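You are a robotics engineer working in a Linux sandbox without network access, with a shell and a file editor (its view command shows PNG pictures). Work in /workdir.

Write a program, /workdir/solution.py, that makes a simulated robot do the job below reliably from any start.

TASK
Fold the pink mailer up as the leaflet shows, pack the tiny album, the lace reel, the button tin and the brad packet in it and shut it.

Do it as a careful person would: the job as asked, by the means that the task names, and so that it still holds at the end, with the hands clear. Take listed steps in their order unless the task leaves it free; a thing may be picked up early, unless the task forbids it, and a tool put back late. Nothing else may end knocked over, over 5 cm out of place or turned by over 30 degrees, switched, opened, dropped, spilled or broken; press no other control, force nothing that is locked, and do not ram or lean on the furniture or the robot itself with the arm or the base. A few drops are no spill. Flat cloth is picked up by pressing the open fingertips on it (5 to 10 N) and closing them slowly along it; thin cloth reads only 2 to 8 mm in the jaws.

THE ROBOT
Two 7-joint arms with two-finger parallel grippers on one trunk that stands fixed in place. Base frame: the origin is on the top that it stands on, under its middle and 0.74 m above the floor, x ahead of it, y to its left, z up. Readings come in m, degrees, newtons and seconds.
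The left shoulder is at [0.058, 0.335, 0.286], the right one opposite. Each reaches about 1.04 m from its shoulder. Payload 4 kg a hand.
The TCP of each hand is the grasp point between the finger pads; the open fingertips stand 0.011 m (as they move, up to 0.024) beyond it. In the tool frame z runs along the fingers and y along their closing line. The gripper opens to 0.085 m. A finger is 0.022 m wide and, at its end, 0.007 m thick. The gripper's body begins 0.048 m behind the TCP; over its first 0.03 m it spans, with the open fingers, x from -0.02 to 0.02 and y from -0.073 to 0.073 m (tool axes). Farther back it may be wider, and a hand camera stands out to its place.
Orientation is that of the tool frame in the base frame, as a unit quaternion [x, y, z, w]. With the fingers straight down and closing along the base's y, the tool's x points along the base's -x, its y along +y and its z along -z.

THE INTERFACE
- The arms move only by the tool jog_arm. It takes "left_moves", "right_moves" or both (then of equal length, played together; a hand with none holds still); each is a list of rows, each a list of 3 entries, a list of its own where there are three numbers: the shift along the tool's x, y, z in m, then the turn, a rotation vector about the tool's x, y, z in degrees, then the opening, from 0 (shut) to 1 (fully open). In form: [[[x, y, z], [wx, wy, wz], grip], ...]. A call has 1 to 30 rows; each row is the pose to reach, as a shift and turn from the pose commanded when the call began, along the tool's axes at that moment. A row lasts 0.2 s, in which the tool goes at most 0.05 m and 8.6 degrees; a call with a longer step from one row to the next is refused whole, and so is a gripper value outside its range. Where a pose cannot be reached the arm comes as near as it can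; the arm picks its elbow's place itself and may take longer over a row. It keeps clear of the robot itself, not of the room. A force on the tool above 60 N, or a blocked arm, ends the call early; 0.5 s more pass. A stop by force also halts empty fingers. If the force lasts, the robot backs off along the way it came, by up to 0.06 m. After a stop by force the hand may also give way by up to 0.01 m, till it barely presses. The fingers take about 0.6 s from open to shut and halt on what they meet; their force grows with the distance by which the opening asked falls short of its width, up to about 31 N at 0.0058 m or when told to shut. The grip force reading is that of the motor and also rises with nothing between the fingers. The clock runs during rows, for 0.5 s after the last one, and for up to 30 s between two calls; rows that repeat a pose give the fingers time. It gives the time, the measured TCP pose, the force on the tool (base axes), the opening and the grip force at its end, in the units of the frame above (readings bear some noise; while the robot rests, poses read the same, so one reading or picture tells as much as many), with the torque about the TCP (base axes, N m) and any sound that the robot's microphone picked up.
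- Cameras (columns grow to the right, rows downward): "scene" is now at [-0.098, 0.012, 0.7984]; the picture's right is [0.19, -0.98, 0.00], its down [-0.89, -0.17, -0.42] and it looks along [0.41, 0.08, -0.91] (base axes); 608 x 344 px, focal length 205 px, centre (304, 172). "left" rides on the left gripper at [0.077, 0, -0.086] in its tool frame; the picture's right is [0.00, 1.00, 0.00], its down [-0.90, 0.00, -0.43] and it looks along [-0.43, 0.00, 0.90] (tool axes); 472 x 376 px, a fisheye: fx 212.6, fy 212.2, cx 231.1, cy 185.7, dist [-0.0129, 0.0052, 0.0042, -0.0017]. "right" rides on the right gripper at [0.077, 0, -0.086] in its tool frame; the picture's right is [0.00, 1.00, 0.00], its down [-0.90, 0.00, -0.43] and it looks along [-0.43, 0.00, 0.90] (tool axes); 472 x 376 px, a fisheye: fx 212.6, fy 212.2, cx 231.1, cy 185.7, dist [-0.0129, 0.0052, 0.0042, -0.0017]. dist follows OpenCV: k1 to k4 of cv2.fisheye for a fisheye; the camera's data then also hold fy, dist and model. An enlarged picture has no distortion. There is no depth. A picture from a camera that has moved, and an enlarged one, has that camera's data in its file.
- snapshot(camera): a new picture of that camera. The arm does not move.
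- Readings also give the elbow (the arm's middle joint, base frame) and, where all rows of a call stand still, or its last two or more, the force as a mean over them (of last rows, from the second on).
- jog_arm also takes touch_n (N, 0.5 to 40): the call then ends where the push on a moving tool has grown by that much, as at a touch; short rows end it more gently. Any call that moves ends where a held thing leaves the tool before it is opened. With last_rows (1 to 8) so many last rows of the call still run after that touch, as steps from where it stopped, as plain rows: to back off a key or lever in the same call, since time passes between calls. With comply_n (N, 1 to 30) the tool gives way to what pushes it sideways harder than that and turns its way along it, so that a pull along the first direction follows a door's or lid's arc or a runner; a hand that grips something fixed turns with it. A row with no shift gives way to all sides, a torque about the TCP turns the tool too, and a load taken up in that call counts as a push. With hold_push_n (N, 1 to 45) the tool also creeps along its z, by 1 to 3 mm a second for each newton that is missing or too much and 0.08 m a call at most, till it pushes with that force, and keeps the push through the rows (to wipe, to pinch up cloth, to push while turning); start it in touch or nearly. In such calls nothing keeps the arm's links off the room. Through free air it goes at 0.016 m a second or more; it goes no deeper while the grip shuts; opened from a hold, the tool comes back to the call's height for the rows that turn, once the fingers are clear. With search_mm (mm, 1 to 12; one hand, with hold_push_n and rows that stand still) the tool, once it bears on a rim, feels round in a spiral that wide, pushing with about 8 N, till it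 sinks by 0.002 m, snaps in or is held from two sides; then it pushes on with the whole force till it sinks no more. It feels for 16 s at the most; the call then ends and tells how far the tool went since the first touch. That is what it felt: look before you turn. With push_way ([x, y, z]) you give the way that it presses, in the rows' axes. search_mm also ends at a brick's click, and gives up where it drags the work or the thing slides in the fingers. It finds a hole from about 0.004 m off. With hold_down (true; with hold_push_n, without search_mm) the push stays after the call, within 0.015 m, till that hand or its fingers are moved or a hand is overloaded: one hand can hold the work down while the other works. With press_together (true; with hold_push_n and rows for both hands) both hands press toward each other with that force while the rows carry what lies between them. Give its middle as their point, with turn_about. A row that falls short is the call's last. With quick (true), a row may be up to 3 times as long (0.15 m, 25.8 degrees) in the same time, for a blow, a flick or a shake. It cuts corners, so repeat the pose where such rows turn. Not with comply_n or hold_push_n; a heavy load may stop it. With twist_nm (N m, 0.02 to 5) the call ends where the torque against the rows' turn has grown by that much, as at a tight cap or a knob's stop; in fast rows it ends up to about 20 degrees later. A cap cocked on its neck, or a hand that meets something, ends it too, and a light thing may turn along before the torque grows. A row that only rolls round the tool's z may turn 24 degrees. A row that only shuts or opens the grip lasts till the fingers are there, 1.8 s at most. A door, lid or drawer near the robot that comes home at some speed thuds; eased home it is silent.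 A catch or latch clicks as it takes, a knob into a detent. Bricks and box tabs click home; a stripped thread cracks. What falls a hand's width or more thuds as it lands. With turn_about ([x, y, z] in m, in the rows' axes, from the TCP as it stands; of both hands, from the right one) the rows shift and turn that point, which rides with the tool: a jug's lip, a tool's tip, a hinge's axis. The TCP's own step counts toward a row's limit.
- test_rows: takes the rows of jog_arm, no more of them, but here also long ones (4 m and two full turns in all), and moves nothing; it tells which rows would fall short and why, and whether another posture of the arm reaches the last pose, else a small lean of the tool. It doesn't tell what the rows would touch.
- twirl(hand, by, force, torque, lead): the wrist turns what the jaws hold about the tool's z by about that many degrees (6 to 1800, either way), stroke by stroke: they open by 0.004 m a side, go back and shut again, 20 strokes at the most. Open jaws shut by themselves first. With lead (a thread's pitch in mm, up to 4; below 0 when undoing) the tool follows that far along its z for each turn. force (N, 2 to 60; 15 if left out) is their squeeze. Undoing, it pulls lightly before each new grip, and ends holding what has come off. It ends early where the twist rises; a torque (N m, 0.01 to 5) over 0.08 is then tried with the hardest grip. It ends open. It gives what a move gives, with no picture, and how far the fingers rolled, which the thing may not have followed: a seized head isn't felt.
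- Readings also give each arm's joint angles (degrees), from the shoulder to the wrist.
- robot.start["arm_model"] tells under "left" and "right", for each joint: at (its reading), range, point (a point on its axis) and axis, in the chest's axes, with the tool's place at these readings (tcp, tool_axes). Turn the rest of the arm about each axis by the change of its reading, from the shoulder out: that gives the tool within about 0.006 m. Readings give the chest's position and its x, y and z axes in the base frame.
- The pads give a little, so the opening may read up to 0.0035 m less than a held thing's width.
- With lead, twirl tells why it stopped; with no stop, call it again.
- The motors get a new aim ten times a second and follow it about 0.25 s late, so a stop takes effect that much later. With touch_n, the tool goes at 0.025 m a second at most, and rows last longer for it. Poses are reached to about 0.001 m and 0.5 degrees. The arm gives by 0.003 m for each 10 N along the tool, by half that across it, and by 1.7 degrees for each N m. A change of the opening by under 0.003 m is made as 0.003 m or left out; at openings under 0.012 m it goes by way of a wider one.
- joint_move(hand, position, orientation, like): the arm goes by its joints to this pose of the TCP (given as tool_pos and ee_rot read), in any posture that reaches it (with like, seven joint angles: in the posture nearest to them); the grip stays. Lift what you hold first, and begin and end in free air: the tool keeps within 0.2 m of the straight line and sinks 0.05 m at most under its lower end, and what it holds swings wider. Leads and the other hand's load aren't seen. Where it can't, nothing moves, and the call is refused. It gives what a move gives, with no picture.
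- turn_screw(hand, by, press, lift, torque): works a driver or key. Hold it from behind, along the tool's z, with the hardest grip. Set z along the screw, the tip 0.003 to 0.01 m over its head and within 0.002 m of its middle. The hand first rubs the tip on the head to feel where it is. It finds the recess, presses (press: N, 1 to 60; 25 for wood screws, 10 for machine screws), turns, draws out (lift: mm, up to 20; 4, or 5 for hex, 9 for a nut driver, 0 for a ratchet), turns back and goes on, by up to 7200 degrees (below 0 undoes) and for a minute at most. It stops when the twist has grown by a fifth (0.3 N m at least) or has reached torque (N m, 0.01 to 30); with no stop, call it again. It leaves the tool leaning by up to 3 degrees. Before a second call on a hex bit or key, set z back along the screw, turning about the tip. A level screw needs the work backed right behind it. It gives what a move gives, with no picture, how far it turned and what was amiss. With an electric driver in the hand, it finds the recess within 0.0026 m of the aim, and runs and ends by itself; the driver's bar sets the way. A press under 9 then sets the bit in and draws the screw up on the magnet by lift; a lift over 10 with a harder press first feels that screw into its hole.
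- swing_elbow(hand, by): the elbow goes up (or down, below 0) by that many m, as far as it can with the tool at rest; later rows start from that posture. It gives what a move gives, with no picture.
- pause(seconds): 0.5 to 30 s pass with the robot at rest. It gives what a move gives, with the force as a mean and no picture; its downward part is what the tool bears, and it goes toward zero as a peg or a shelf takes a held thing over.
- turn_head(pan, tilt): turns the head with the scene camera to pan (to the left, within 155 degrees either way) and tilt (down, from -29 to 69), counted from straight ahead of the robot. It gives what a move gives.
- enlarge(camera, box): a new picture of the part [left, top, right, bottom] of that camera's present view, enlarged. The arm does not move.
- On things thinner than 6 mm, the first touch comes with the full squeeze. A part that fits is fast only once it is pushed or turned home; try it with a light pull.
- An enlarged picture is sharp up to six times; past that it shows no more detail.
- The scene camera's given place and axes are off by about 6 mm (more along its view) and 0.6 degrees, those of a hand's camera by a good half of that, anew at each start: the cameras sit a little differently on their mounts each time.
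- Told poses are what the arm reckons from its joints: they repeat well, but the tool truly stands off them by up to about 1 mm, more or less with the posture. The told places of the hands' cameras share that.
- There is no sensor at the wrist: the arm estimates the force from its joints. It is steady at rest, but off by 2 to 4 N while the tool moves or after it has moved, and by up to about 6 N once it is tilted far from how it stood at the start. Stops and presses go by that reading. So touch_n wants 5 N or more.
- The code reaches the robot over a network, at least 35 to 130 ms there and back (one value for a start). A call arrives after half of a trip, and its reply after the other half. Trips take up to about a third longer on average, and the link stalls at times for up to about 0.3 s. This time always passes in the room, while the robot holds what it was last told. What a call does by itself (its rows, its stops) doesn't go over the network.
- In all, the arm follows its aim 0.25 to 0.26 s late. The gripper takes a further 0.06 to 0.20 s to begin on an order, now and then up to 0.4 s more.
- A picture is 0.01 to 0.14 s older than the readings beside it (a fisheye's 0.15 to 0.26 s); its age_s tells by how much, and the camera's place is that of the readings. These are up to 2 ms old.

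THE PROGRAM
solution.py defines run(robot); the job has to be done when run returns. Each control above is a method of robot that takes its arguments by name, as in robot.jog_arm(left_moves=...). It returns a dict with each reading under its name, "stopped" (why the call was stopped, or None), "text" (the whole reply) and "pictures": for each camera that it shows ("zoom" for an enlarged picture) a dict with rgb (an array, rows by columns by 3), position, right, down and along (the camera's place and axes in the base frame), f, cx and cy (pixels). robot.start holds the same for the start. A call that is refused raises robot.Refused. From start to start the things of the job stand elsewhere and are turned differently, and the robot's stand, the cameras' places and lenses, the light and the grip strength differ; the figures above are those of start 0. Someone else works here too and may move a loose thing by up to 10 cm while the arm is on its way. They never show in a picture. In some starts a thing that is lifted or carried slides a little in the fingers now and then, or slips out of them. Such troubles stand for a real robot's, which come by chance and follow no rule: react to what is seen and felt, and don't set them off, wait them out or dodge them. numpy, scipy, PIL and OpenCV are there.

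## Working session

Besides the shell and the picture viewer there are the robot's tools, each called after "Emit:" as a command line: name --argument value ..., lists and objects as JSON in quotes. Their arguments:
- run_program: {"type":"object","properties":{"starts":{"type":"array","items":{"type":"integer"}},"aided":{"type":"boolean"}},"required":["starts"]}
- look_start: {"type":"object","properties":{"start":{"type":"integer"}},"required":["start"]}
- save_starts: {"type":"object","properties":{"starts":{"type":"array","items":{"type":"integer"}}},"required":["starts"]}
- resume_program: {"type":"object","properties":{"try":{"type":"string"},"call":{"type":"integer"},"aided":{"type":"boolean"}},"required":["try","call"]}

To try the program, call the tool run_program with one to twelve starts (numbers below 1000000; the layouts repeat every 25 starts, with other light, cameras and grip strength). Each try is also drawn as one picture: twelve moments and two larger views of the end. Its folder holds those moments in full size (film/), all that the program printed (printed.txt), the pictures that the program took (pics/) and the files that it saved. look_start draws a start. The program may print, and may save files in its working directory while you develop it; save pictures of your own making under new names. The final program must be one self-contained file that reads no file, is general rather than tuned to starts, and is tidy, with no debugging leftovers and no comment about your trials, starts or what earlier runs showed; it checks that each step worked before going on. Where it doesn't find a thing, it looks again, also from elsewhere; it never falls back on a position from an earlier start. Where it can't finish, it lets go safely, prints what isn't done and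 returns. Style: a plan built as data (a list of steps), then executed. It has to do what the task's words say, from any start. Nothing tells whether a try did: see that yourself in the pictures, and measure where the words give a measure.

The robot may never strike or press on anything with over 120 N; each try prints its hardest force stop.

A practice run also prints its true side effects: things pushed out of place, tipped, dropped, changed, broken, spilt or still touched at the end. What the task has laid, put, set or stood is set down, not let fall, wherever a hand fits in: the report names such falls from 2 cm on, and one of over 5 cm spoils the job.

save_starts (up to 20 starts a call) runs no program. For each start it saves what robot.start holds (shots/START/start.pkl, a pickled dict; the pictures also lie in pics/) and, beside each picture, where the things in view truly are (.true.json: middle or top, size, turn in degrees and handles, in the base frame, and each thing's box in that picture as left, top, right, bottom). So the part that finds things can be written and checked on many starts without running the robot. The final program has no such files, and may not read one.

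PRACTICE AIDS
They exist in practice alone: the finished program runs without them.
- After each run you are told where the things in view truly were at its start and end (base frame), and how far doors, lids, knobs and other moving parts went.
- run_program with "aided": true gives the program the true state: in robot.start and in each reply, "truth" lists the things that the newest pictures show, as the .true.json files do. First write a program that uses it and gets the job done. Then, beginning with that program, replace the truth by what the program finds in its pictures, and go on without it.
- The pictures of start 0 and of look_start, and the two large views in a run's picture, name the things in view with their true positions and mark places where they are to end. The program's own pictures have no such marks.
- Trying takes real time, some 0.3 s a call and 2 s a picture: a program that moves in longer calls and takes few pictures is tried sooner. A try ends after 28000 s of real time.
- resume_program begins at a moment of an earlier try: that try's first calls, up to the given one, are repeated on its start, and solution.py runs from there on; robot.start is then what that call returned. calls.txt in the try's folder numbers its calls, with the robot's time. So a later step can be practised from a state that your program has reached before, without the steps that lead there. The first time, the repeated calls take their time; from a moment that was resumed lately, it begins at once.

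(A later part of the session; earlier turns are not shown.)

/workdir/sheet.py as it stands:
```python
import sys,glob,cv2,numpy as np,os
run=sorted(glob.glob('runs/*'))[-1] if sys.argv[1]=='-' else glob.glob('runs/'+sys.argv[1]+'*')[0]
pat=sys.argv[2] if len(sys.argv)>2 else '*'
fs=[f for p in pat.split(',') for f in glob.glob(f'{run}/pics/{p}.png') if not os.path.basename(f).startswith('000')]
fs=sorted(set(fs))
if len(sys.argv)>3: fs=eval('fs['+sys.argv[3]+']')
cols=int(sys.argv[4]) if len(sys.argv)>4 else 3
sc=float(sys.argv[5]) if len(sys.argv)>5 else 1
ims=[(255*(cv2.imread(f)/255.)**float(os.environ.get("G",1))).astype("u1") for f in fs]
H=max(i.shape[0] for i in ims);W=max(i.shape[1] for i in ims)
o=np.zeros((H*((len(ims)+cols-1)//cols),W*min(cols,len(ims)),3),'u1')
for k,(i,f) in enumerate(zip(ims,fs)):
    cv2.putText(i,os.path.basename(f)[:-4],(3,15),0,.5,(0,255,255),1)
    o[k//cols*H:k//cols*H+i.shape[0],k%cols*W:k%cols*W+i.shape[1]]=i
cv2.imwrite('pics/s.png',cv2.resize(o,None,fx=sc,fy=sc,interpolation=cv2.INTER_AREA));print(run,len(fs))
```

Emit:
run_program --starts '[276,277,279,281,289,293]' --aided true

```text
start 276: the program ran to its end; ended at 901 s after 392 calls; force stops 0; side effects: none; picture: runs/107_start276/film.png
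truly, at the start (base frame, m): pink mailer middle [0.27, -0.136, 0.002], turned 56.0 degrees; tiny album middle [0.204, 0.237, 0.014], turned 94.0 degrees; pink mailer inside top [0.267, -0.134, 0.003], turned 56.0 degrees; lace reel middle [0.203, 0.322, 0.014], turned 91.0 degrees; button tin middle [0.304, 0.239, 0.014], turned 83.0 degrees; brad packet middle [0.303, 0.321, 0.013], turned 87.0 degrees; pink mailer right wall top middle [0.369, 0.01, 0.002], turned to 0.0 degrees (shut 90.0, open 0.0); pink mailer right outer wall middle [0.349, -0.02, 0.002], turned to 0.0 degrees (shut 90.0, open 0.0); pink mailer right inner wall middle [0.389, 0.039, 0.002], turned to 0.0 degrees (shut 90.0, open 0.0); pink mailer right front ear middle [0.427, -0.079, 0.002], turned to -0.0 degrees (shut 90.0, open 0.0); pink mailer right back ear middle [0.264, 0.03, 0.002], turned to 0.0 degrees (shut 90.0, open 0.0); pink mailer front wall middle [0.352, -0.192, 0.002], turned to 0.0 degrees (shut 90.0, open 0.0); pink mailer back wall middle [0.188, -0.081, 0.002], turned to -0.0 degrees (shut 90.0, open 0.0); pink mailer right lid wing middle [0.174, 0.075, 0.002], turned to 0.0 degrees (shut 90.0, open 0.0); pink mailer lid middle [0.107, -0.027, 0.002], turned to 0.0 degrees (shut 90.0, open 0.0); wooden goods platter middle [0.254, 0.278, 0.005], turned 91.0 degrees
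truly, at the end (base frame, m): pink mailer middle [0.369, -0.262, 0.002], turned -130.0 degrees; tiny album middle [0.374, -0.301, 0.013], turned -41.0 degrees; lace reel middle [0.373, -0.22, 0.013], turned -28.0 degrees; button tin middle [0.326, -0.273, 0.013], turned -21.0 degrees; brad packet middle [0.419, -0.246, 0.012], turned -129.0 degrees; pink mailer right wall top middle [0.302, -0.343, 0.066], turned to 92.6 degrees (shut 90.0, open 0.0); pink mailer lid middle [0.369, -0.262, 0.064], turned to 90.9 degrees (shut 90.0, open 0.0); pink mailer back wall middle [0.42, -0.304, 0.034], turned to 91.1 degrees (shut 90.0, open 0.0); pink mailer right lid wing middle [0.308, -0.335, 0.04], turned to 94.2 degrees (shut 90.0, open 0.0); pink mailer right inner wall middle [0.304, -0.34, 0.034], turned to 86.8 degrees (shut 90.0, open 0.0); pink mailer right outer wall middle [0.3, -0.345, 0.034], turned to 89.6 degrees (shut 90.0, open 0.0); pink mailer left wall top middle [0.436, -0.181, 0.066], turned to 92.7 degrees (shut 90.0, open 0.0); pink mailer left lid wing middle [0.43, -0.188, 0.04], turned to 92.5 degrees (shut 90.0, open 0.0); pink mailer tuck flap middle [0.32, -0.221, 0.033], turned to 88.7 degrees (shut 90.0, open 0.0); pink mailer front wall middle [0.318, -0.219, 0.034], turned to 89.2 degrees (shut 90.0, open 0.0); pink mailer left inner wall middle [0.434, -0.184, 0.034], turned to 86.6 degrees (shut 90.0, open 0.0)
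truly, parts that move: pink mailer right wall top turns from 90 (shut) to 0 (open) degrees: 0 at the start, -0.7 to 94.7 on the way, 92.6 at the end; pink mailer right outer wall turns from 90 (shut) to 0 (open) degrees: 0 at the start, -0.1 to 90.5 on the way, 89.6 at the end; pink mailer right inner wall turns from 90 (shut) to 0 (open) degrees: 0 at the start, 0 to 127.1 on the way, 86.8 at the end; pink mailer right front ear turns from 90 (shut) to 0 (open) degrees: -0 at the start, -77 to 152.7 on the way, 89.6 at the end; pink mailer right back ear turns from 90 (shut) to 0 (open) degrees: 0 at the start, -43 to 150.6 on the way, 89.6 at the end; pink mailer front wall turns from 90 (shut) to 0 (open) degrees: 0 at the start, 0 to 160.8 on the way, 89.2 at the end; pink mailer back wall turns from 90 (shut) to 0 (open) degrees: -0 at the start, -0.3 to 151.6 on the way, 91.1 at the end; pink mailer right lid wing turns from 90 (shut) to 0 (open) degrees: 0 at the start, 0 to 165 on the way, 94.2 at the end
calibrated: error [-0.5 -0.6  0. ] mount [ 1.7 -4.9 -9.8 -0.6 -0.2 -0.1]
#36 t=97 hfwu R24 w0 -> 52 moved [0, 0, 0] fw=55
#50 t=122 ffw R23 w0 -> 93 moved [0, -1, 0] fw=94 lfe=-42 rfe=-42
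#57 t=150 DRAG l90 to [350, -161, -90] miss 2
#57 t=183 lbw L27 w0 -> 43 moved [1, 0, 0] bw=41 lfe=-42 rfe=-42
#78 t=234 fbw L54 w0 -> 93 moved [-1, -1, 0] lbe=-22 rfe=-42 rbe=-22
#92 t=277 flbei L26 w0 -> 88 moved [-1, 0, 0] bw=85 lbe=86 rfe=-42 rbe=-22
#108 t=294 flfei L43 w0 -> 86 moved [0, 0, 0] bw=85 lfe=87 lbe=86 rfe=-42 rbe=-22
#113 t=316 DRAG r37 to [370, -81, 310] miss 1
#113 t=349 frbei R48 w0 -> 87 moved [1, -1, 0] bw=84 lfe=87 lbe=86 rbe=86
#135 t=365 frfei R25 w0 -> 89 moved [0, 0, 0] bw=84 lfe=87 lbe=86 rfe=87 rbe=86
#140 t=384 DRAG r49 to [370, -81, -100] miss 1
#140 t=404 hliwu L41 w0 -> 20 moved [0, 0, 0] bw=83 liw=24 rfe=87 rbe=86
   heard 174 click, click
#163 t=452 rlsi L38 w0 -> 87 moved [1, 0, 0] bw=88 liw=86 rfe=87 rbe=86
#180 t=467 DRAG r52 to [370, 39, 270] miss 1
#180 t=509 hriwu R45 w0 -> 19 moved [1, 0, 0] bw=88 lwt=93 liw=86 riw=23
   heard 216 click, click
#205 t=558 rrsi R28 w0 -> 88 moved [4, -1, 1] lwt=93 liw=86 riw=86
   stopped 237 jog_arm stopped in row 5 (left hand): the force on the tool changed by as much as was asked; the commanded pose now lies on the row's line, as far along as the tool got
#222 t=594 pack the tiny album True [-1.7 -0.8] -1
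#244 t=625 pack the lace reel True [0.9 1.9] -79
   good 270 button tin right error [-2.8  1.3  0. ]
   stopped 280 jog_arm stopped in row 5 (right hand): the force on the tool changed by as much as was asked; the commanded pose now lies on the row's line, as far along as the tool go
#265 t=665 pack the button tin True [-0.1 -0.9] -71
#287 t=698 pack the brad packet True [ 0.4 -0. ] -1
#308 t=726 bt L41 w0 -> 65 moved [1, 1, -1] lw=-7 rwt=93 riw=86
#319 t=750 DRAG l21 to [369, -261, 270] miss 3
#319 t=786 flwi L55 w0 -> 93 moved [1, -1, 1] lwt=93 lw=93 rwt=93 riw=86
#345 t=828 frwi R29 w0 -> 94 moved [-1, -3, -1] lwt=93 liw=87 lw=93 rwt=93 rw=94
#359 t=854 DRAG l17 to [369, -261, 230] miss 3
#359 t=893 sl R29 w1 -> 92 moved [1, -2, 0] lwt=93 liw=87 lw=92
The mailer is folded, packed and shut.

start 277: the program ran to its end; ended at 876 s after 376 calls; force stops 0; side effects: none; picture: runs/107_start277/film.png
truly, at the start (base frame, m): pink mailer middle [0.346, -0.187, 0.002], turned 83.0 degrees; tiny album middle [0.319, 0.229, 0.014], turned -103.0 degrees; pink mailer inside top [0.342, -0.187, 0.003], turned 83.0 degrees; lace reel middle [0.295, 0.147, 0.014], turned -106.0 degrees; button tin middle [0.223, 0.256, 0.014], turned -114.0 degrees; brad packet middle [0.2, 0.178, 0.013], turned -110.0 degrees; pink mailer right front ear middle [0.46, -0.065, 0.002], turned to -0.0 degrees (shut 90.0, open 0.0); pink mailer right outer wall middle [0.363, -0.047, 0.002], turned to 0.0 degrees (shut 90.0, open 0.0); pink mailer front wall middle [0.444, -0.199, 0.002], turned to 0.0 degrees (shut 90.0, open 0.0); pink mailer right wall top middle [0.368, -0.012, 0.002], turned to 0.0 degrees (shut 90.0, open 0.0); pink mailer right inner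 wall middle [0.372, 0.023, 0.002], turned to 0.0 degrees (shut 90.0, open 0.0); pink mailer right back ear middle [0.266, -0.042, 0.002], turned to 0.0 degrees (shut 90.0, open 0.0); pink mailer back wall middle [0.248, -0.175, 0.002], turned to -0.0 degrees (shut 90.0, open 0.0); pink mailer left front ear middle [0.427, -0.333, 0.002], turned to -0.0 degrees (shut 90.0, open 0.0); wooden goods platter middle [0.26, 0.204, 0.005], turned -106.0 degrees; pink mailer left outer wall middle [0.329, -0.327, 0.002], turned to 0.0 degrees (shut 90.0, open 0.0)
truly, at the end (base frame, m): brad packet middle [0.445, -0.074, 0.012], turned 99.0 degrees; pink mailer right wall top middle [0.437, -0.225, 0.066], turned to 91.7 degrees (shut 90.0, open 0.0); pink mailer right outer wall middle [0.438, -0.228, 0.034], turned to 89.6 degrees (shut 90.0, open 0.0); pink mailer right lid wing middle [0.435, -0.215, 0.04], turned to 94.6 degrees (shut 90.0, open 0.0); pink mailer right inner wall middle [0.437, -0.221, 0.034], turned to 87.7 degrees (shut 90.0, open 0.0); pink mailer lid middle [0.421, -0.121, 0.064], turned to 90.8 degrees (shut 90.0, open 0.0)
truly, parts that move: pink mailer right front ear turns from 90 (shut) to 0 (open) degrees: -0 at the start, -76.1 to 151.6 on the way, 89.6 at the end; pink mailer right outer wall turns from 90 (shut) to 0 (open) degrees: 0 at the start, -0.1 to 90.5 on the way, 89.6 at the end; pink mailer front wall turns from 90 (shut) to 0 (open) degrees: 0 at the start, 0 to 160.5 on the way, 89.2 at the end; pink mailer right wall top turns from 90 (shut) to 0 (open) degrees: 0 at the start, -0.5 to 93.5 on the way, 91.7 at the end; pink mailer right inner wall turns from 90 (shut) to 0 (open) degrees: 0 at the start, 0 to 126.1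 on the way, 87.7 at the end; pink mailer right back ear turns from 90 (shut) to 0 (open) degrees: 0 at the start, -27.8 to 151.6 on the way, 89.6 at the end; pink mailer back wall turns from 90 (shut) to 0 (open) degrees: -0 at the start, -0 to 147.9 on the way, 91.2 at the end; pink mailer left front ear turns from 90 (shut) to 0 (open) degrees: -0 at the start, -76.1 to 150.9 on the way, 89.6 at the end
calibrated: error [ 0.8 -0.4  0. ] mount [  1.5  -5.3 -10.2  -0.8   0.1  -0.4]
#36 t=105 hfwu R26 w0 -> 53 moved [0, -2, 0] fw=57
#50 t=129 ffw R21 w0 -> 93 moved [0, -1, 0] fw=93 lfe=-42 rfe=-42
   REFUSED joint_move it found no way there; nothing moved
#57 t=165 DRAG r39 to [383, -200, -90] miss 2
#57 t=193 lbw L42 w0 -> 43 moved [1, 0, 0] bw=41 lfe=-42 rfe=-42
#80 t=238 fbw L61 w0 -> 90 moved [-2, -1, 1] lbe=-13 rfe=-41 rbe=-13
#92 t=282 flbei L42 w0 -> 87 moved [0, 0, 0] bw=82 lbe=86 rfe=-41 rbe=-13
#109 t=299 flfei L43 w0 -> 86 moved [-1, 0, 0] bw=82 lfe=86 lbe=86 rfe=-41 rbe=-13
#114 t=323 DRAG r39 to [423, 20, -100] miss 2
#114 t=371 frbei R27 w0 -> 88 moved [1, 0, 0] bw=82 lfe=86 lbe=86 rbe=87
#139 t=394 frfei R14 w0 -> 88 moved [0, 0, 0] bw=82 lfe=86 lbe=86 rfe=86 rbe=86
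#144 t=419 hliwu L69 w0 -> 21 moved [0, 0, 0] bw=82 liw=21 rfe=86 rbe=86
#158 t=440 DRAG r132 to [423, -20, -100] miss 1
   heard 184 click, click
#158 t=503 rlsi L27 w0 -> 87 moved [4, 0, -1] bw=88 liw=86 rfe=86 rbe=86
#189 t=547 hriwu R41 w0 -> 22 moved [0, 0, 0] bw=88 lwt=93 liw=86 riw=24
   heard 216 click, click
#206 t=596 rrsi R26 w0 -> 88 moved [6, -2, 1] lwt=93 liw=86 riw=87
   stopped 241 jog_arm stopped in row 5 (left hand): the force on the tool changed by as much as was asked; the commanded pose now lies on the row's line, as far along as the tool got
#226 t=634 pack the tiny album True [-0.6  0.9] 1
   stopped 262 jog_arm stopped in row 5 (right hand): the force on the tool changed by as much as was asked; the commanded pose now lies on the row's line, as far along as the tool go
#248 t=664 pack the lace reel True [-0.2 -1.2] -12
#269 t=691 pack the button tin True [ 0.8 -1.2] -68
   stopped 304 jog_arm stopped in row 5 (left hand): the force on the tool changed by as much as was asked; the commanded pose now lies on the row's line, as far along as the tool got
#290 t=725 pack the brad packet True [ 0.4 -0.3] 0
#310 t=750 bt R70 w1 -> 65 moved [0, -1, 0] lwt=93 liw=86 rw=-8
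#321 t=780 flwi L37 w0 -> 93 moved [-1, 2, 1] lwt=92 lw=93 rwt=92 riw=87 rw=-7
#335 t=806 DRAG r61 to [423, -120, -80] miss 2
#335 t=838 frwi R35 w0 -> 95 moved [0, -3, -1] lwt=92 liw=87 lw=93 rwt=92 rw=95
#359 t=865 sl R38 w1 -> 92 moved [0, 0, 0] lwt=92 liw=87 lw=93
The mailer is folded, packed and shut.

start 279: the program ran to its end; ended at 991 s after 423 calls; force stops 0; side effects: none; picture: runs/107_start279/film.png
truly, at the start (base frame, m): pink mailer middle [0.289, -0.185, 0.002], turned 80.0 degrees; tiny album middle [0.342, 0.11, 0.014], turned 168.0 degrees; pink mailer inside top [0.285, -0.184, 0.003], turned 80.0 degrees; lace reel middle [0.259, 0.131, 0.014], turned 165.0 degrees; button tin middle [0.367, 0.206, 0.014], turned 157.0 degrees; brad packet middle [0.288, 0.227, 0.013], turned 161.0 degrees; pink mailer right front ear middle [0.408, -0.068, 0.002], turned to -0.0 degrees (shut 90.0, open 0.0); pink mailer front wall middle [0.386, -0.202, 0.002], turned to 0.0 degrees (shut 90.0, open 0.0); pink mailer right outer wall middle [0.313, -0.046, 0.002], turned to 0.0 degrees (shut 90.0, open 0.0); pink mailer right wall top middle [0.318, -0.011, 0.002], turned to 0.0 degrees (shut 90.0, open 0.0); pink mailer right inner wall middle [0.324, 0.024, 0.002], turned to 0.0 degrees (shut 90.0, open 0.0); pink mailer left front ear middle [0.363, -0.334, 0.002], turned to -0.0 degrees (shut 90.0, open 0.0); wooden goods platter middle [0.316, 0.168, 0.005], turned 165.0 degrees; pink mailer right back ear middle [0.215, -0.036, 0.002], turned to 0.0 degrees (shut 90.0, open 0.0); pink mailer back wall middle [0.191, -0.169, 0.002], turned to -0.0 degrees (shut 90.0, open 0.0); pink mailer left outer wall middle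 [0.265, -0.324, 0.002], turned to 0.0 degrees (shut 90.0, open 0.0)
truly, at the end (base frame, m): brad packet middle [0.418, -0.2, 0.012], turned 60.0 degrees; pink mailer right wall top middle [0.318, -0.313, 0.066], turned to 92.3 degrees (shut 90.0, open 0.0); pink mailer right lid wing middle [0.323, -0.304, 0.04], turned to 95.1 degrees (shut 90.0, open 0.0); pink mailer lid middle [0.372, -0.223, 0.064], turned to 90.9 degrees (shut 90.0, open 0.0); pink mailer right outer wall middle [0.316, -0.316, 0.034], turned to 89.6 degrees (shut 90.0, open 0.0); pink mailer right inner wall middle [0.32, -0.31, 0.034], turned to 87.1 degrees (shut 90.0, open 0.0); pink mailer back wall middle [0.428, -0.256, 0.034], turned to 91.1 degrees (shut 90.0, open 0.0); pink mailer left wall top middle [0.425, -0.132, 0.067], turned to 90.3 degrees (shut 90.0, open 0.0); pink mailer tuck flap middle [0.317, -0.19, 0.033], turned to 88.7 degrees (shut 90.0, open 0.0); pink mailer front wall middle [0.314, -0.189, 0.034], turned to 89.3 degrees (shut 90.0, open 0.0); pink mailer left lid wing middle [0.42, -0.14, 0.04], turned to 92.1 degrees (shut 90.0, open 0.0)
truly, parts that move: pink mailer right front ear turns from 90 (shut) to 0 (open) degrees: -0 at the start, -75.1 to 156.3 on the way, 89.6 at the end; pink mailer front wall turns from 90 (shut) to 0 (open) degrees: 0 at the start, 0 to 160.2 on the way, 89.3 at the end; pink mailer right outer wall turns from 90 (shut) to 0 (open) degrees: 0 at the start, -0.1 to 90.5 on the way, 89.6 at the end; pink mailer right wall top turns from 90 (shut) to 0 (open) degrees: 0 at the start, -0.4 to 94.4 on the way, 92.3 at the end; pink mailer right inner wall turns from 90 (shut) to 0 (open) degrees: 0 at the start, 0 to 126.1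 on the way, 87.1 at the end; pink mailer left front ear turns from 90 (shut) to 0 (open) degrees: -0 at the start, -75.1 to 152.7 on the way, 89.6 at the end; pink mailer right back ear turns from 90 (shut) to 0 (open) degrees: 0 at the start, -27.8 to 148.3 on the way, 89.6 at the end; pink mailer back wall turns from 90 (shut) to 0 (open) degrees: -0 at the start, -0.8 to 147.7 on the way, 91.1 at the end
calibrated: error [-1.4  0.   0.2] mount [ 0.7 -3.6  7.4 -0.  -0.1 -0.2]
#36 t=107 hfwu L26 w2 -> 52 moved [0, -1, 0] fw=54
#49 t=142 ffw R41 w2 -> 95 moved [0, -1, 0] fw=93 lfe=-41 rfe=-41
#64 t=168 DRAG r30 to [350, -361, -90] miss 3
#64 t=197 lbw L51 w0 -> 43 moved [2, 1, 0] bw=41 lfe=-41 rfe=-41
#85 t=242 fbw L94 w0 -> 90 moved [-4, -2, 1] lbe=-13 rfe=-41 rbe=-13
#97 t=284 flbei L41 w0 -> 86 moved [-1, 0, 0] bw=82 lbe=86 rfe=-41 rbe=-13
#114 t=307 flfei L29 w0 -> 86 moved [0, 0, 0] fw=87 bw=82 lfe=87 rfe=-41 rbe=-13
#120 t=348 frbei R26 w0 -> 86 moved [2, -3, 0] fw=87 bw=82 lfe=87 lbe=86 rbe=86
#134 t=368 DRAG r33 to [370, -421, 280] miss 3
#134 t=396 frfei R32 w0 -> 91 moved [2, -5, 0] fw=87 bw=80 lfe=87 lbe=86
#157 t=432 hliwu L78 w0 -> 20 moved [0, 0, 0] fw=87 bw=80 liw=22 rbe=85
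#172 t=448 DRAG r37 to [370, -401, -100] miss 3
   heard 198 click, click
#172 t=494 rlsi L39 w0 -> 91 moved [4, -2, -1] bw=88 liw=88 rbe=85
#202 t=533 hriwu R94 w0 -> 21 moved [2, -4, 0] bw=88 liw=88
#219 t=561 DRAG r16 to [371, -81, -40] miss 2
   heard 246 click, click
#219 t=626 rrsi R16 w0 -> 86 moved [3, 0, 1] liw=88 riw=86
#251 t=647 DRAG l21 to [370, -261, -90] miss 2
   stopped 275 jog_arm stopped in row 5 (left hand): the force on the tool changed by as much as was asked; the commanded pose now lies on the row's line, as far along as the tool got
#251 t=686 pack the tiny album True [-0.5  1.1] -1
#283 t=722 pack the lace reel True [-0.4  0.9] -3
#303 t=738 DRAG l22 to [370, -241, 270] miss 2
   good 312 button tin scene not seen
#303 t=780 pack the button tin True [-0.   0.5] -86
#335 t=812 pack the brad packet True [ 0.6 -0. ] 0
#355 t=844 bt L71 w0 -> 65 moved [0, 0, 0] lw=-8 rwt=93 riw=86
#365 t=874 flwi L47 w0 -> 92 moved [0, 0, 0] lw=92 rwt=93 riw=86
#375 t=916 frwi R18 w0 -> 95 moved [-2, -3, -2] lw=92 rwt=93 rw=95
#389 t=942 DRAG l35 to [370, -221, 240] miss 3
#389 t=983 sl R33 w1 -> 92 moved [0, -2, 0] lw=92
The mailer is folded, packed and shut.

start 281: the program ran to its end; ended at 963 s after 391 calls; force stops 0; side effects: none; picture: runs/107_start281/film.png
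truly, at the start (base frame, m): pink mailer middle [0.204, -0.138, 0.002], turned 143.0 degrees; tiny album middle [0.313, 0.279, 0.014], turned 166.0 degrees; pink mailer inside top [0.201, -0.141, 0.003], turned 143.0 degrees; lace reel middle [0.232, 0.304, 0.014], turned 163.0 degrees; button tin middle [0.342, 0.375, 0.014], turned 155.0 degrees; brad packet middle [0.264, 0.399, 0.013], turned 159.0 degrees; pink mailer front wall middle [0.264, -0.059, 0.002], turned to 0.0 degrees (shut 90.0, open 0.0); pink mailer left front ear middle [0.37, -0.142, 0.002], turned to -0.0 degrees (shut 90.0, open 0.0); pink mailer right front ear middle [0.156, 0.022, 0.002], turned to -0.0 degrees (shut 90.0, open 0.0); wooden goods platter middle [0.289, 0.338, 0.005], turned 163.0 degrees; pink mailer left outer wall middle [0.316, -0.224, 0.002], turned to 0.0 degrees (shut 90.0, open 0.0); pink mailer left wall top middle [0.344, -0.245, 0.002], turned to 0.0 degrees (shut 90.0, open 0.0); pink mailer right outer wall middle [0.092, -0.052, 0.002], turned to 0.0 degrees (shut 90.0, open 0.0)
truly, at the end (base frame, m): pink mailer middle [0.37, 0.1, 0.002], turned -81.0 degrees; tiny album middle [0.404, 0.077, 0.013], turned 10.0 degrees; pink mailer inside top [0.374, 0.101, 0.003], turned -81.0 degrees; button tin middle [0.352, 0.061, 0.013], turned -29.0 degrees; brad packet middle [0.393, 0.149, 0.012], turned 100.0 degrees; pink mailer left wall top middle [0.353, 0.204, 0.067], turned to 90.9 degrees (shut 90.0, open 0.0); wooden goods platter middle [0.29, 0.34, 0.005], turned 164.0 degrees; pink mailer left outer wall middle [0.353, 0.208, 0.034], turned to 89.6 degrees (shut 90.0, open 0.0); pink mailer left lid wing middle [0.355, 0.195, 0.04], turned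 to 93.8 degrees (shut 90.0, open 0.0); pink mailer left inner wall middle [0.354, 0.2, 0.034], turned to 88.4 degrees (shut 90.0, open 0.0)
truly, parts that move: pink mailer front wall turns from 90 (shut) to 0 (open) degrees: 0 at the start, 0 to 160.1 on the way, 89.3 at the end; pink mailer left front ear turns from 90 (shut) to 0 (open) degrees: -0 at the start, -74.7 to 150.8 on the way, 89.6 at the end; pink mailer right front ear turns from 90 (shut) to 0 (open) degrees: -0 at the start, -74.7 to 152 on the way, 89.6 at the end; pink mailer left outer wall turns from 90 (shut) to 0 (open) degrees: 0 at the start, -0.1 to 90.4 on the way, 89.6 at the end; pink mailer left wall top turns from 90 (shut) to 0 (open) degrees: 0 at the start, -0.2 to 93.2 on the way, 90.9 at the end; pink mailer right outer wall turns from 90 (shut) to 0 (open) degrees: 0 at the start, -0.1 to 90.4 on the way, 89.6 at the end; pink mailer left inner wall turns from 90 (shut) to 0 (open) degrees: 0 at the start, 0 to 124 on the way, 88.4 at the end; pink mailer left back ear turns from 90 (shut) to 0 (open) degrees: 0 at the start, -31.7 to 151.3 on the way, 89.6 at the end
calibrated: error [ 0.4 -0.2 -0.5] mount [-6.7 -1.5  1.2 -0.1  0.   0.1]
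#36 t=106 hfwu R26 w2 -> 50 moved [-2, -4, 0] fw=52
#50 t=124 ffw R94 w3 -> 95 moved [0, -1, -1] fw=93 lfe=-41 rfe=-41
#57 t=148 DRAG r39 to [352, -139, 270] miss 1
#57 t=178 lbw L33 w0 -> 44 moved [1, 1, 0] bw=41 lfe=-41 rfe=-41
#78 t=228 fbw L55 w0 -> 91 moved [-1, -1, 0] lbe=-16 rfe=-41 rbe=-16
#92 t=269 flbei L31 w0 -> 88 moved [-1, 0, 0] bw=83 lbe=86 rfe=-41 rbe=-16
#107 t=285 flfei L37 w0 -> 88 moved [0, 0, 0] bw=83 lfe=86 lbe=86 rfe=-41 rbe=-16
#112 t=307 DRAG r46 to [371, -39, -60] miss 1
#112 t=351 frbei R48 w0 -> 88 moved [0, 0, 0] bw=83 lfe=86 lbe=86 rbe=87
#134 t=367 frfei R18 w0 -> 88 moved [0, 0, 0] fw=88 bw=83 lfe=86 lbe=86 rfe=87 rbe=87
#139 t=395 DRAG r76 to [371, -59, -100] miss 1
#139 t=433 hliwu L47 w0 -> 23 moved [0, 0, 0] bw=82 liw=23 rfe=86 rbe=87
   heard 173 click, click
#162 t=482 rlsi L28 w0 -> 87 moved [2, 0, 0] bw=88 liw=87 rfe=86 rbe=87
#179 t=502 DRAG r95 to [371, 41, -90] miss 1
#179 t=536 hriwu R47 w0 -> 20 moved [1, 0, 0] bw=88 lwt=92 liw=88 riw=23
   heard 213 click, click
#204 t=582 rrsi R28 w0 -> 88 moved [4, 0, 1] lwt=92 liw=88 riw=86
#219 t=620 pack the tiny album True [-0.  -0.5] 0
#241 t=651 pack the lace reel True [-0.2  0.7] 13
#262 t=689 pack the button tin True [-0.2  0.1] 52
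#283 t=733 pack the brad packet True [-0.  -0.2] 0
#305 t=762 bt L44 w0 -> 65 moved [0, 0, 0] lw=-7 rwt=93 riw=86
#316 t=788 DRAG r39 to [372, -119, -100] miss 2
#316 t=825 flwi L26 w0 -> 96 moved [0, 1, 1] lw=94 rwt=93 riw=86
#336 t=852 DRAG r39 to [371, 101, 280] miss 1
#336 t=884 frwi R20 w0 -> 100 moved [0, -1, 0] liw=88 lw=94 rwt=93 rw=95
   track 379 error [ 0.9  0.3 -0. ] l 55/91
#359 t=931 sl L54 w0 -> 55 moved [0, 1, 0] rwt=93 riw=86 rw=95
#379 t=957 sl L53 w0 -> 92 moved [0, 0, 0] rwt=93 riw=86 rw=95
The mailer is folded, packed and shut.

start 289: the program ran to its end; ended at 876 s after 417 calls; force stops 1, the hardest at 61 N; side effects: swap tray was pushed out of place; picture: runs/107_start289/film.png
truly, at the start (base frame, m): pink mailer middle [0.213, -0.074, 0.002], turned 62.0 degrees; tiny album middle [0.309, 0.325, 0.014], turned 72.0 degrees; pink mailer inside top [0.209, -0.072, 0.003], turned 62.0 degrees; lace reel middle [0.339, 0.404, 0.014], turned 69.0 degrees; button tin middle [0.402, 0.289, 0.014], turned 61.0 degrees; brad packet middle [0.432, 0.366, 0.013], turned 65.0 degrees; pink mailer right front ear middle [0.362, 0.0, 0.002], turned to -0.0 degrees (shut 90.0, open 0.0); pink mailer right wall top middle [0.295, 0.082, 0.002], turned to 0.0 degrees (shut 90.0, open 0.0); pink mailer right outer wall middle [0.279, 0.051, 0.002], turned to 0.0 degrees (shut 90.0, open 0.0); wooden goods platter middle [0.37, 0.344, 0.005], turned 69.0 degrees; pink mailer right inner wall middle [0.312, 0.114, 0.002], turned to 0.0 degrees (shut 90.0, open 0.0); pink mailer front wall middle [0.3, -0.12, 0.002], turned to 0.0 degrees (shut 90.0, open 0.0); pink mailer right back ear middle [0.189, 0.091, 0.002],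 turned to 0.0 degrees (shut 90.0, open 0.0); pink mailer back wall middle [0.125, -0.028, 0.002], turned to -0.0 degrees (shut 90.0, open 0.0); album binding leaflet middle [0.489, 0.996, 0.233], turned 45.0 degrees
truly, at the end (base frame, m): brad packet middle [0.427, 0.504, 0.013], turned 106.0 degrees; pink mailer left lid wing middle [0.479, 0.455, 0.095], turned to -1.1 degrees (shut 90.0, open 0.0); pink mailer back wall middle [0.561, 0.33, 0.134], turned to 91.1 degrees (shut 90.0, open 0.0); pink mailer lid middle [0.475, 0.334, 0.096], turned to 34.0 degrees (shut 90.0, open 0.0); pink mailer tuck flap middle [0.399, 0.337, 0.041], turned to 1.0 degrees (shut 90.0, open 0.0); pink mailer right lid wing middle [0.469, 0.213, 0.095], turned to -1.1 degrees (shut 90.0, open 0.0); wooden goods platter middle [0.391, 0.448, 0.005], turned 110.0 degrees; pink mailer right outer wall middle [0.556, 0.222, 0.068], turned to 89.6 degrees (shut 90.0, open 0.0)
truly, parts that move: pink mailer right front ear turns from 90 (shut) to 0 (open) degrees: -0 at the start, -72.6 to 152.3 on the way, 89.6 at the end; pink mailer right wall top turns from 90 (shut) to 0 (open) degrees: 0 at the start, -0.2 to 94.5 on the way, 92.9 at the end; pink mailer right outer wall turns from 90 (shut) to 0 (open) degrees: 0 at the start, 0 to 90.4 on the way, 89.6 at the end; pink mailer right inner wall turns from 90 (shut) to 0 (open) degrees: 0 at the start, -0.1 to 125.7 on the way, 86.5 at the end; pink mailer front wall turns from 90 (shut) to 0 (open) degrees: 0 at the start, 0 to 159.4 on the way, 90 at the end; pink mailer right back ear turns from 90 (shut) to 0 (open) degrees: 0 at the start, -29.5 to 149.8 on the way, 89.6 at the end; pink mailer back wall turns from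 90 (shut) to 0 (open) degrees: -0 at the start, -0 to 148.4 on the way, 91.1 at the end; pink mailer left front ear turns from 90 (shut) to 0 (open) degrees: -0 at the start, -72.6 to 152.9 on the way, 89.6 at the end
e it found no way there; nothing moved
   REFUSED joint_move it found no way there; nothing moved
   stopped 299 jog_arm stopped in row 5 (left hand): the force on the tool changed by as much as was asked; the commanded pose now lies on the row's line, as far along as the tool got
#282 t=729 pack the tiny album True [ 1.1 -0.4] 0
#307 t=767 pack the lace reel True [ 0.4 -1.4] 57
   good 331 button tin right not seen
   good 332 button tin scene not seen
#326 t=784 pack the button tin False [-371.8  -17.9] 18
pack the button tin: the button tin has been moved
   good 336 button tin scene not seen
   good 339 button tin scene not seen
   good 341 button tin scene not seen
   good 342 button tin scene not seen
   good 343 button tin scene not seen
   good 344 button tin scene not seen
   good 347 button tin scene not seen
   good 349 button tin scene not seen
   good 350 button tin scene not seen
   good 351 button tin scene not seen
   good 352 button tin scene not seen
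   good 356 button tin left not seen
   good 358 button tin left not seen
   good 362 button tin left not seen
   good 363 button tin scene not seen
#335 t=820 pack the button tin False [-371.8  -17.9] 18
pack the button tin: the button tin has been moved
   good 365 button tin scene not seen
   good 368 button tin scene not seen
   good 370 button tin scene not seen
   good 371 button tin scene not seen
   good 372 button tin scene not seen
   good 373 button tin scene not seen
   good 376 button tin scene not seen
   good 378 button tin scene not seen
   good 379 button tin scene not seen
   good 380 button tin scene not seen
   good 381 button tin scene not seen
   good 388 button tin right not seen
   good 390 button tin right not seen
   good 391 button tin right not seen
   good 392 button tin right not seen
   good 393 button tin right not seen
   REFUSED joint_move it found no way there; nothing moved
   REFUSED joint_move it found no way there; nothing moved
   REFUSED joint_move it found no way there; nothing moved
   REFUSED joint_move it found no way there; nothing moved
   good 400 button tin right not seen
   good 402 button tin right not seen
   good 403 button tin right not seen
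   good 404 button tin right not seen
   good 405 button tin right not seen
#364 t=874 pack the button tin False [-371.8  -17.9] 18
Stopped: the button tin is not to be seen.
Not done: pack the button tin; pack the brad packet; bend the tuck; fold the left wing in; fold the right wing in; shut the lid

start 293: the program ran to its end; ended at 905 s after 373 calls; force stops 0; side effects: none; picture: runs/107_start293/film.png
truly, at the start (base frame, m): pink mailer middle [0.254, -0.181, 0.002], turned -27.0 degrees; tiny album middle [0.576, -0.092, 0.014], turned 21.0 degrees; pink mailer inside top [0.256, -0.177, 0.003], turned -27.0 degrees; lace reel middle [0.657, -0.065, 0.014], turned 18.0 degrees; button tin middle [0.607, -0.187, 0.014], turned 10.0 degrees; brad packet middle [0.685, -0.161, 0.013], turned 14.0 degrees; pink mailer right inner wall middle [0.443, -0.278, 0.002], turned to 0.0 degrees (shut 90.0, open 0.0); pink mailer right wall top middle [0.412, -0.262, 0.002], turned to 0.0 degrees (shut 90.0, open 0.0); pink mailer tuck flap middle [0.387, 0.077, 0.002], turned to -0.0 degrees (shut 90.0, open 0.0); mailer leaflet middle [0.388, 0.271, 0.133], turned -14.0 degrees; pink mailer right outer wall middle [0.38, -0.246, 0.002], turned to 0.0 degrees (shut 90.0, open 0.0); pink mailer right front ear middle [0.33, -0.33, 0.002], turned to -0.0 degrees (shut 90.0, open 0.0); pink mailer right lid wing middle [0.453, -0.061, 0.002], turned to 0.0 degrees (shut 90.0, open 0.0); pink mailer lid middle [0.344, -0.006, 0.002], turned to 0.0 degrees (shut 90.0, open 0.0); pink mailer right back ear middle [0.419, -0.156, 0.002], turned to 0.0 degrees (shut 90.0, open 0.0); wooden goods platter middle [0.63, -0.127, 0.005], turned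 18.0 degrees
truly, at the end (base frame, m): pink mailer middle [0.459, -0.302, 0.002], turned -110.0 degrees; pink mailer inside top [0.462, -0.304, 0.003], turned -110.0 degrees; brad packet middle [0.502, -0.273, 0.012], turned 70.0 degrees; mailer leaflet middle [0.388, 0.271, 0.133], turned -14.0 degrees; pink mailer right wall top middle [0.422, -0.401, 0.066], turned to 92.7 degrees (shut 90.0, open 0.0); pink mailer lid middle [0.459, -0.302, 0.064], turned to 90.9 degrees (shut 90.0, open 0.0); pink mailer right lid wing middle [0.426, -0.391, 0.04], turned to 94.5 degrees (shut 90.0, open 0.0); pink mailer right outer wall middle [0.421, -0.404, 0.034], turned to 89.6 degrees (shut 90.0, open 0.0); pink mailer right inner wall middle [0.424, -0.397, 0.034], turned to 86.7 degrees (shut 90.0, open 0.0); pink mailer back wall middle [0.52, -0.325, 0.034], turned to 91.2 degrees (shut 90.0, open 0.0); pink mailer front wall middle [0.396, -0.279, 0.034], turned to 89.2 degrees (shut 90.0, open 0.0); pink mailer tuck flap middle [0.399, -0.28, 0.033], turned to 88.8 degrees (shut 90.0, open 0.0); pink mailer left wall top middle [0.495, -0.204, 0.066], turned to 92.1 degrees (shut 90.0, open 0.0); pink mailer left lid wing middle [0.491, -0.213, 0.04], turned to 94.7 degrees (shut 90.0, open 0.0); pink mailer left inner wall middle [0.494, -0.207, 0.034], turned to 87.3 degrees (shut 90.0, open 0.0); pink mailer left outer wall middle [0.496, -0.201, 0.034], turned to 89.6 degrees (shut 90.0, open 0.0)
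truly, parts that move: pink mailer right inner wall turns from 90 (shut) to 0 (open) degrees: 0 at the start, 0 to 125.6 on the way, 86.7 at the end; pink mailer right wall top turns from 90 (shut) to 0 (open) degrees: 0 at the start, -0.2 to 94.7 on the way, 92.7 at the end; pink mailer tuck flap turns from 90 (shut) to 0 (open) degrees: -0 at the start, -0 to 123.2 on the way, 88.8 at the end; pink mailer right outer wall turns from 90 (shut) to 0 (open) degrees: 0 at the start, -0.2 to 90.5 on the way, 89.6 at the end; pink mailer right front ear turns from 90 (shut) to 0 (open) degrees: -0 at the start, -78.4 to 151.3 on the way, 89.6 at the end; pink mailer right lid wing turns from 90 (shut) to 0 (open) degrees: 0 at the start, -21 to 164.6 on the way, 94.5 at the end; pink mailer lid turns from 90 (shut) to 0 (open) degrees: 0 at the start, -4.6 to 90.9 on the way, 90.9 at the end; pink mailer right back ear turns from 90 (shut) to 0 (open) degrees: 0 at the start, -46.8 to 150.4 on the way, 89.6 at the end
calibrated: error [ 0.3 -1.  -0.2] mount [ -5.5   8.7 -17.3   0.2  -0.6  -0.3]
#36 t=108 hfwu R12 w6 -> 52 moved [2, -1, 0] fw=53
#49 t=143 ffw R56 w4 -> 93 moved [1, 0, 0] fw=94 lfe=-43
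#63 t=175 DRAG l31 to [339, -302, -130] miss 2
#63 t=201 lbw R53 w1 -> 44 moved [2, -3, 0] bw=40 lfe=-43 rfe=-43
#83 t=246 fbw R24 w1 -> 95 moved [-1, 1, -1] lfe=-43 lbe=-25 rbe=-25
#95 t=272 DRAG r44 to [439, -303, -80] miss 1
#95 t=324 flbei L48 w0 -> 87 moved [1, 0, 0] bw=85 lbe=88 rfe=-43 rbe=-25
#122 t=342 flfei L42 w0 -> 86 moved [0, 0, 0] bw=85 lfe=87 lbe=88 rfe=-43 rbe=-25
#127 t=383 frbei R48 w0 -> 86 moved [1, -2, 0] bw=85 lfe=87 lbe=88 rbe=86
#140 t=399 frfei R26 w0 -> 88 moved [0, -1, 0] bw=85 lfe=87 lbe=88 rfe=86 rbe=86
#145 t=437 hliwu L90 w0 -> 21 moved [2, -1, 0] bw=85 liw=23 rfe=86 rbe=86
   heard 170 click, click
#160 t=479 rlsi L38 w0 -> 91 moved [4, 0, -1] bw=88 liw=86 rfe=86 rbe=86
#176 t=494 DRAG r51 to [440, -3, -90] miss 2
#176 t=539 hriwu R27 w0 -> 21 moved [1, -1, 0] bw=88 lwt=93 liw=86 riw=23
   heard 210 click, click
#199 t=590 rrsi R30 w0 -> 87 moved [3, -1, 1] lwt=93 liw=87 riw=86
#216 t=608 DRAG l67 to [299, -282, 240] miss 1
#216 t=650 pack the tiny album True [ 0.5 -1.6] -1
#247 t=685 pack the lace reel True [0.6 0.7] -73
#268 t=720 pack the button tin True [-0.7  0.5] -34
   REFUSED joint_move it found no way there; nothing moved
   REFUSED joint_move it found no way there; nothing moved
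#291 t=761 pack the brad packet True [-0.3 -0.4] 0
#312 t=786 bt R51 w1 -> 65 moved [2, -3, 1] lwt=92 liw=87 rw=-7
#323 t=817 flwi L29 w0 -> 91 moved [-1, 4, 1] lwt=92 lw=95 rwt=93 riw=86 rw=-7
#337 t=837 DRAG l60 to [459, -303, -110] miss 2
#337 t=871 frwi R23 w0 -> 93 moved [0, -3, -1] lwt=92 liw=87 lw=95 rwt=93 rw=95
#357 t=899 sl R33 w1 -> 92 moved [0, 0, 0] lwt=92 liw=87 lw=95
The mailer is folded, packed and shut.
```

```bash
cd /workdir; grep -v "not seen" runs/107_start289/printed.txt | cut -c1-150 | tail -32; sed -n '322,365p' runs/107_start289/calls.txt | tr '\n' ';'; python3 sheet.py 107_start289 '32[6-9]_*,33[0-9]_*,34[0-9]_*,35[0-9]_*,36[0-3]_*' '0:20' 5 0.5
```

```text
#112 t=281 DRAG r92 to [446, 63, -135] miss 2
#112 t=310 flfei L43 w0 -> 89 moved [1, 0, 0] fw=87 bw=82 lfe=88 lbe=86 rfe=-39 rbe=-14
#132 t=332 DRAG r114 to [489, 105, -115] miss 1
#132 t=371 frbei R31 w0 -> 86 moved [1, 0, 0] bw=83 lfe=88 lbe=86 rbe=86
#156 t=388 frfei R42 w0 -> 86 moved [0, 0, 0] fw=88 bw=83 lfe=88 lbe=86 rfe=87 rbe=86
#161 t=424 hliwu L65 w0 -> 19 moved [1, 1, 0] fw=88 bw=82 liw=18 rfe=87 rbe=86
#176 t=446 DRAG r112 to [390, 6, -135] miss 1
   heard 200 click, click
#176 t=497 rlsi L30 w0 -> 87 moved [5, 0, -2] bw=88 liw=87 rfe=87 rbe=86
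#205 t=514 DRAG r163 to [362, 34, -135] miss 1
#205 t=564 hriwu L21 w0 -> 13 moved [3, 3, 0] bw=88 lwt=92 liw=87 rfe=86
#233 t=597 hriwu L25 w0 -> 17 moved [0, 0, 0] bw=88 lwt=92 liw=87 rfe=86
#246 t=612 DRAG r166 to [446, 91, -95] miss 1
   heard 277 click, click
   stopped 279 jog_arm stopped in row 16 (right hand): the force on the tool passed its limit at 61 N (the readings are from after the stop); the comm
#246 t=683 rrsi R39 w0 -> 86 moved [11, -3, -2] lwt=92 liw=87 riw=86
   REFUSED joint_move it found no way there; nothing moved
   REFUSED joint_move it found no way there; nothing moved
   stopped 299 jog_arm stopped in row 5 (left hand): the force on the tool changed by as much as was asked; the commanded pose now lies on the row's l
#282 t=729 pack the tiny album True [ 1.1 -0.4] 0
#307 t=767 pack the lace reel True [ 0.4 -1.4] 57
#326 t=784 pack the button tin False [-371.8  -17.9] 18
pack the button tin: the button tin has been moved
#335 t=820 pack the button tin False [-371.8  -17.9] 18
pack the button tin: the button tin has been moved
   REFUSED joint_move it found no way there; nothing moved
   REFUSED joint_move it found no way there; nothing moved
   REFUSED joint_move it found no way there; nothing moved
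   REFUSED joint_move it found no way there; nothing moved
#364 t=874 pack the button tin False [-371.8  -17.9] 18
Stopped: the button tin is not to be seen.
Not done: pack the button tin; pack the brad packet; bend the tuck; fold the left wing in; fold the right wing in; shut the lid
322 763.0 s jog_arm;323 763.7 s jog_arm;324 766.6 s joint_move;325 766.7 s enlarge;326 766.8 s enlarge;327 766.9 s enlarge;328 772.5 s joint_move;329 775.2 s joint_move;330 776.1 s jog_arm;331 776.2 s snapshot;332 776.3 s enlarge;333 779.0 s joint_move;334 782.6 s joint_move;335 784.2 s joint_move;336 784.3 s enlarge;337 786.4 s joint_move;338 788.4 s joint_move;339 788.4 s enlarge;340 788.5 s snapshot;341 788.6 s enlarge;342 788.7 s enlarge;343 788.7 s enlarge;344 788.8 s enlarge;345 792.2 s joint_move;346 795.8 s joint_move;347 795.9 s enlarge;348 796.0 s snapshot;349 796.0 s enlarge;350 796.1 s enlarge;351 796.2 s enlarge;352 796.2 s enlarge;353 799.1 s joint_move;354 801.1 s joint_move;355 804.0 s joint_move;356 804.1 s snapshot;357 804.1 s snapshot;358 804.2 s snapshot;359 804.3 s snapshot;360 812.4 s joint_move;361 813.3 s jog_arm;362 813.3 s snapshot;363 813.4 s enlarge;364 820.5 s joint_move;365 820.6 s enlarge;runs/107_start289 7
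```

```bash
cd /workdir; ls runs/107_start289/pics/*.png | sed 's/.*\///;s/.png//' | tail -62 | tr '\n' ' '; ls runs/107_start289/film | tr '\n' ' '
```

```text
289_zoom 294_zoom 300_zoom 303_zoom 323_zoom 325_zoom 328_left 339_zoom 350_zoom 351_zoom 352_zoom 355_left 362_zoom 370_zoom 371_zoom 372_zoom 376_right 377_zoom 381_zoom 384_zoom 385_scene 386_zoom 387_zoom 388_zoom 389_zoom 392_zoom 393_scene 394_zoom 395_zoom 396_zoom 397_zoom 401_left 402_left 403_left 404_left 407_left 408_zoom 410_zoom 413_zoom 414_scene 415_zoom 416_zoom 417_zoom 418_zoom 421_zoom 422_scene 423_zoom 424_zoom 425_zoom 426_zoom 433_right 434_right 435_right 436_right 437_right 438_right 449_right 450_right 451_right 452_right 453_right 454_right 00_0s.png 01_47s.png 02_71s.png 03_101s.png 04_153s.png 05_236s.png 06_334s.png 07_462s.png 08_640s.png 09_757s.png 10_826s.png 11_876s.png 
```

```bash
cd /workdir; python3 sheet.py 107_start289 '355_*,370_*,372_*,376_*,377_*,381_*,385_*,401_*,407_*' '0:20' 3 0.7
```

```text
runs/107_start289 9
```

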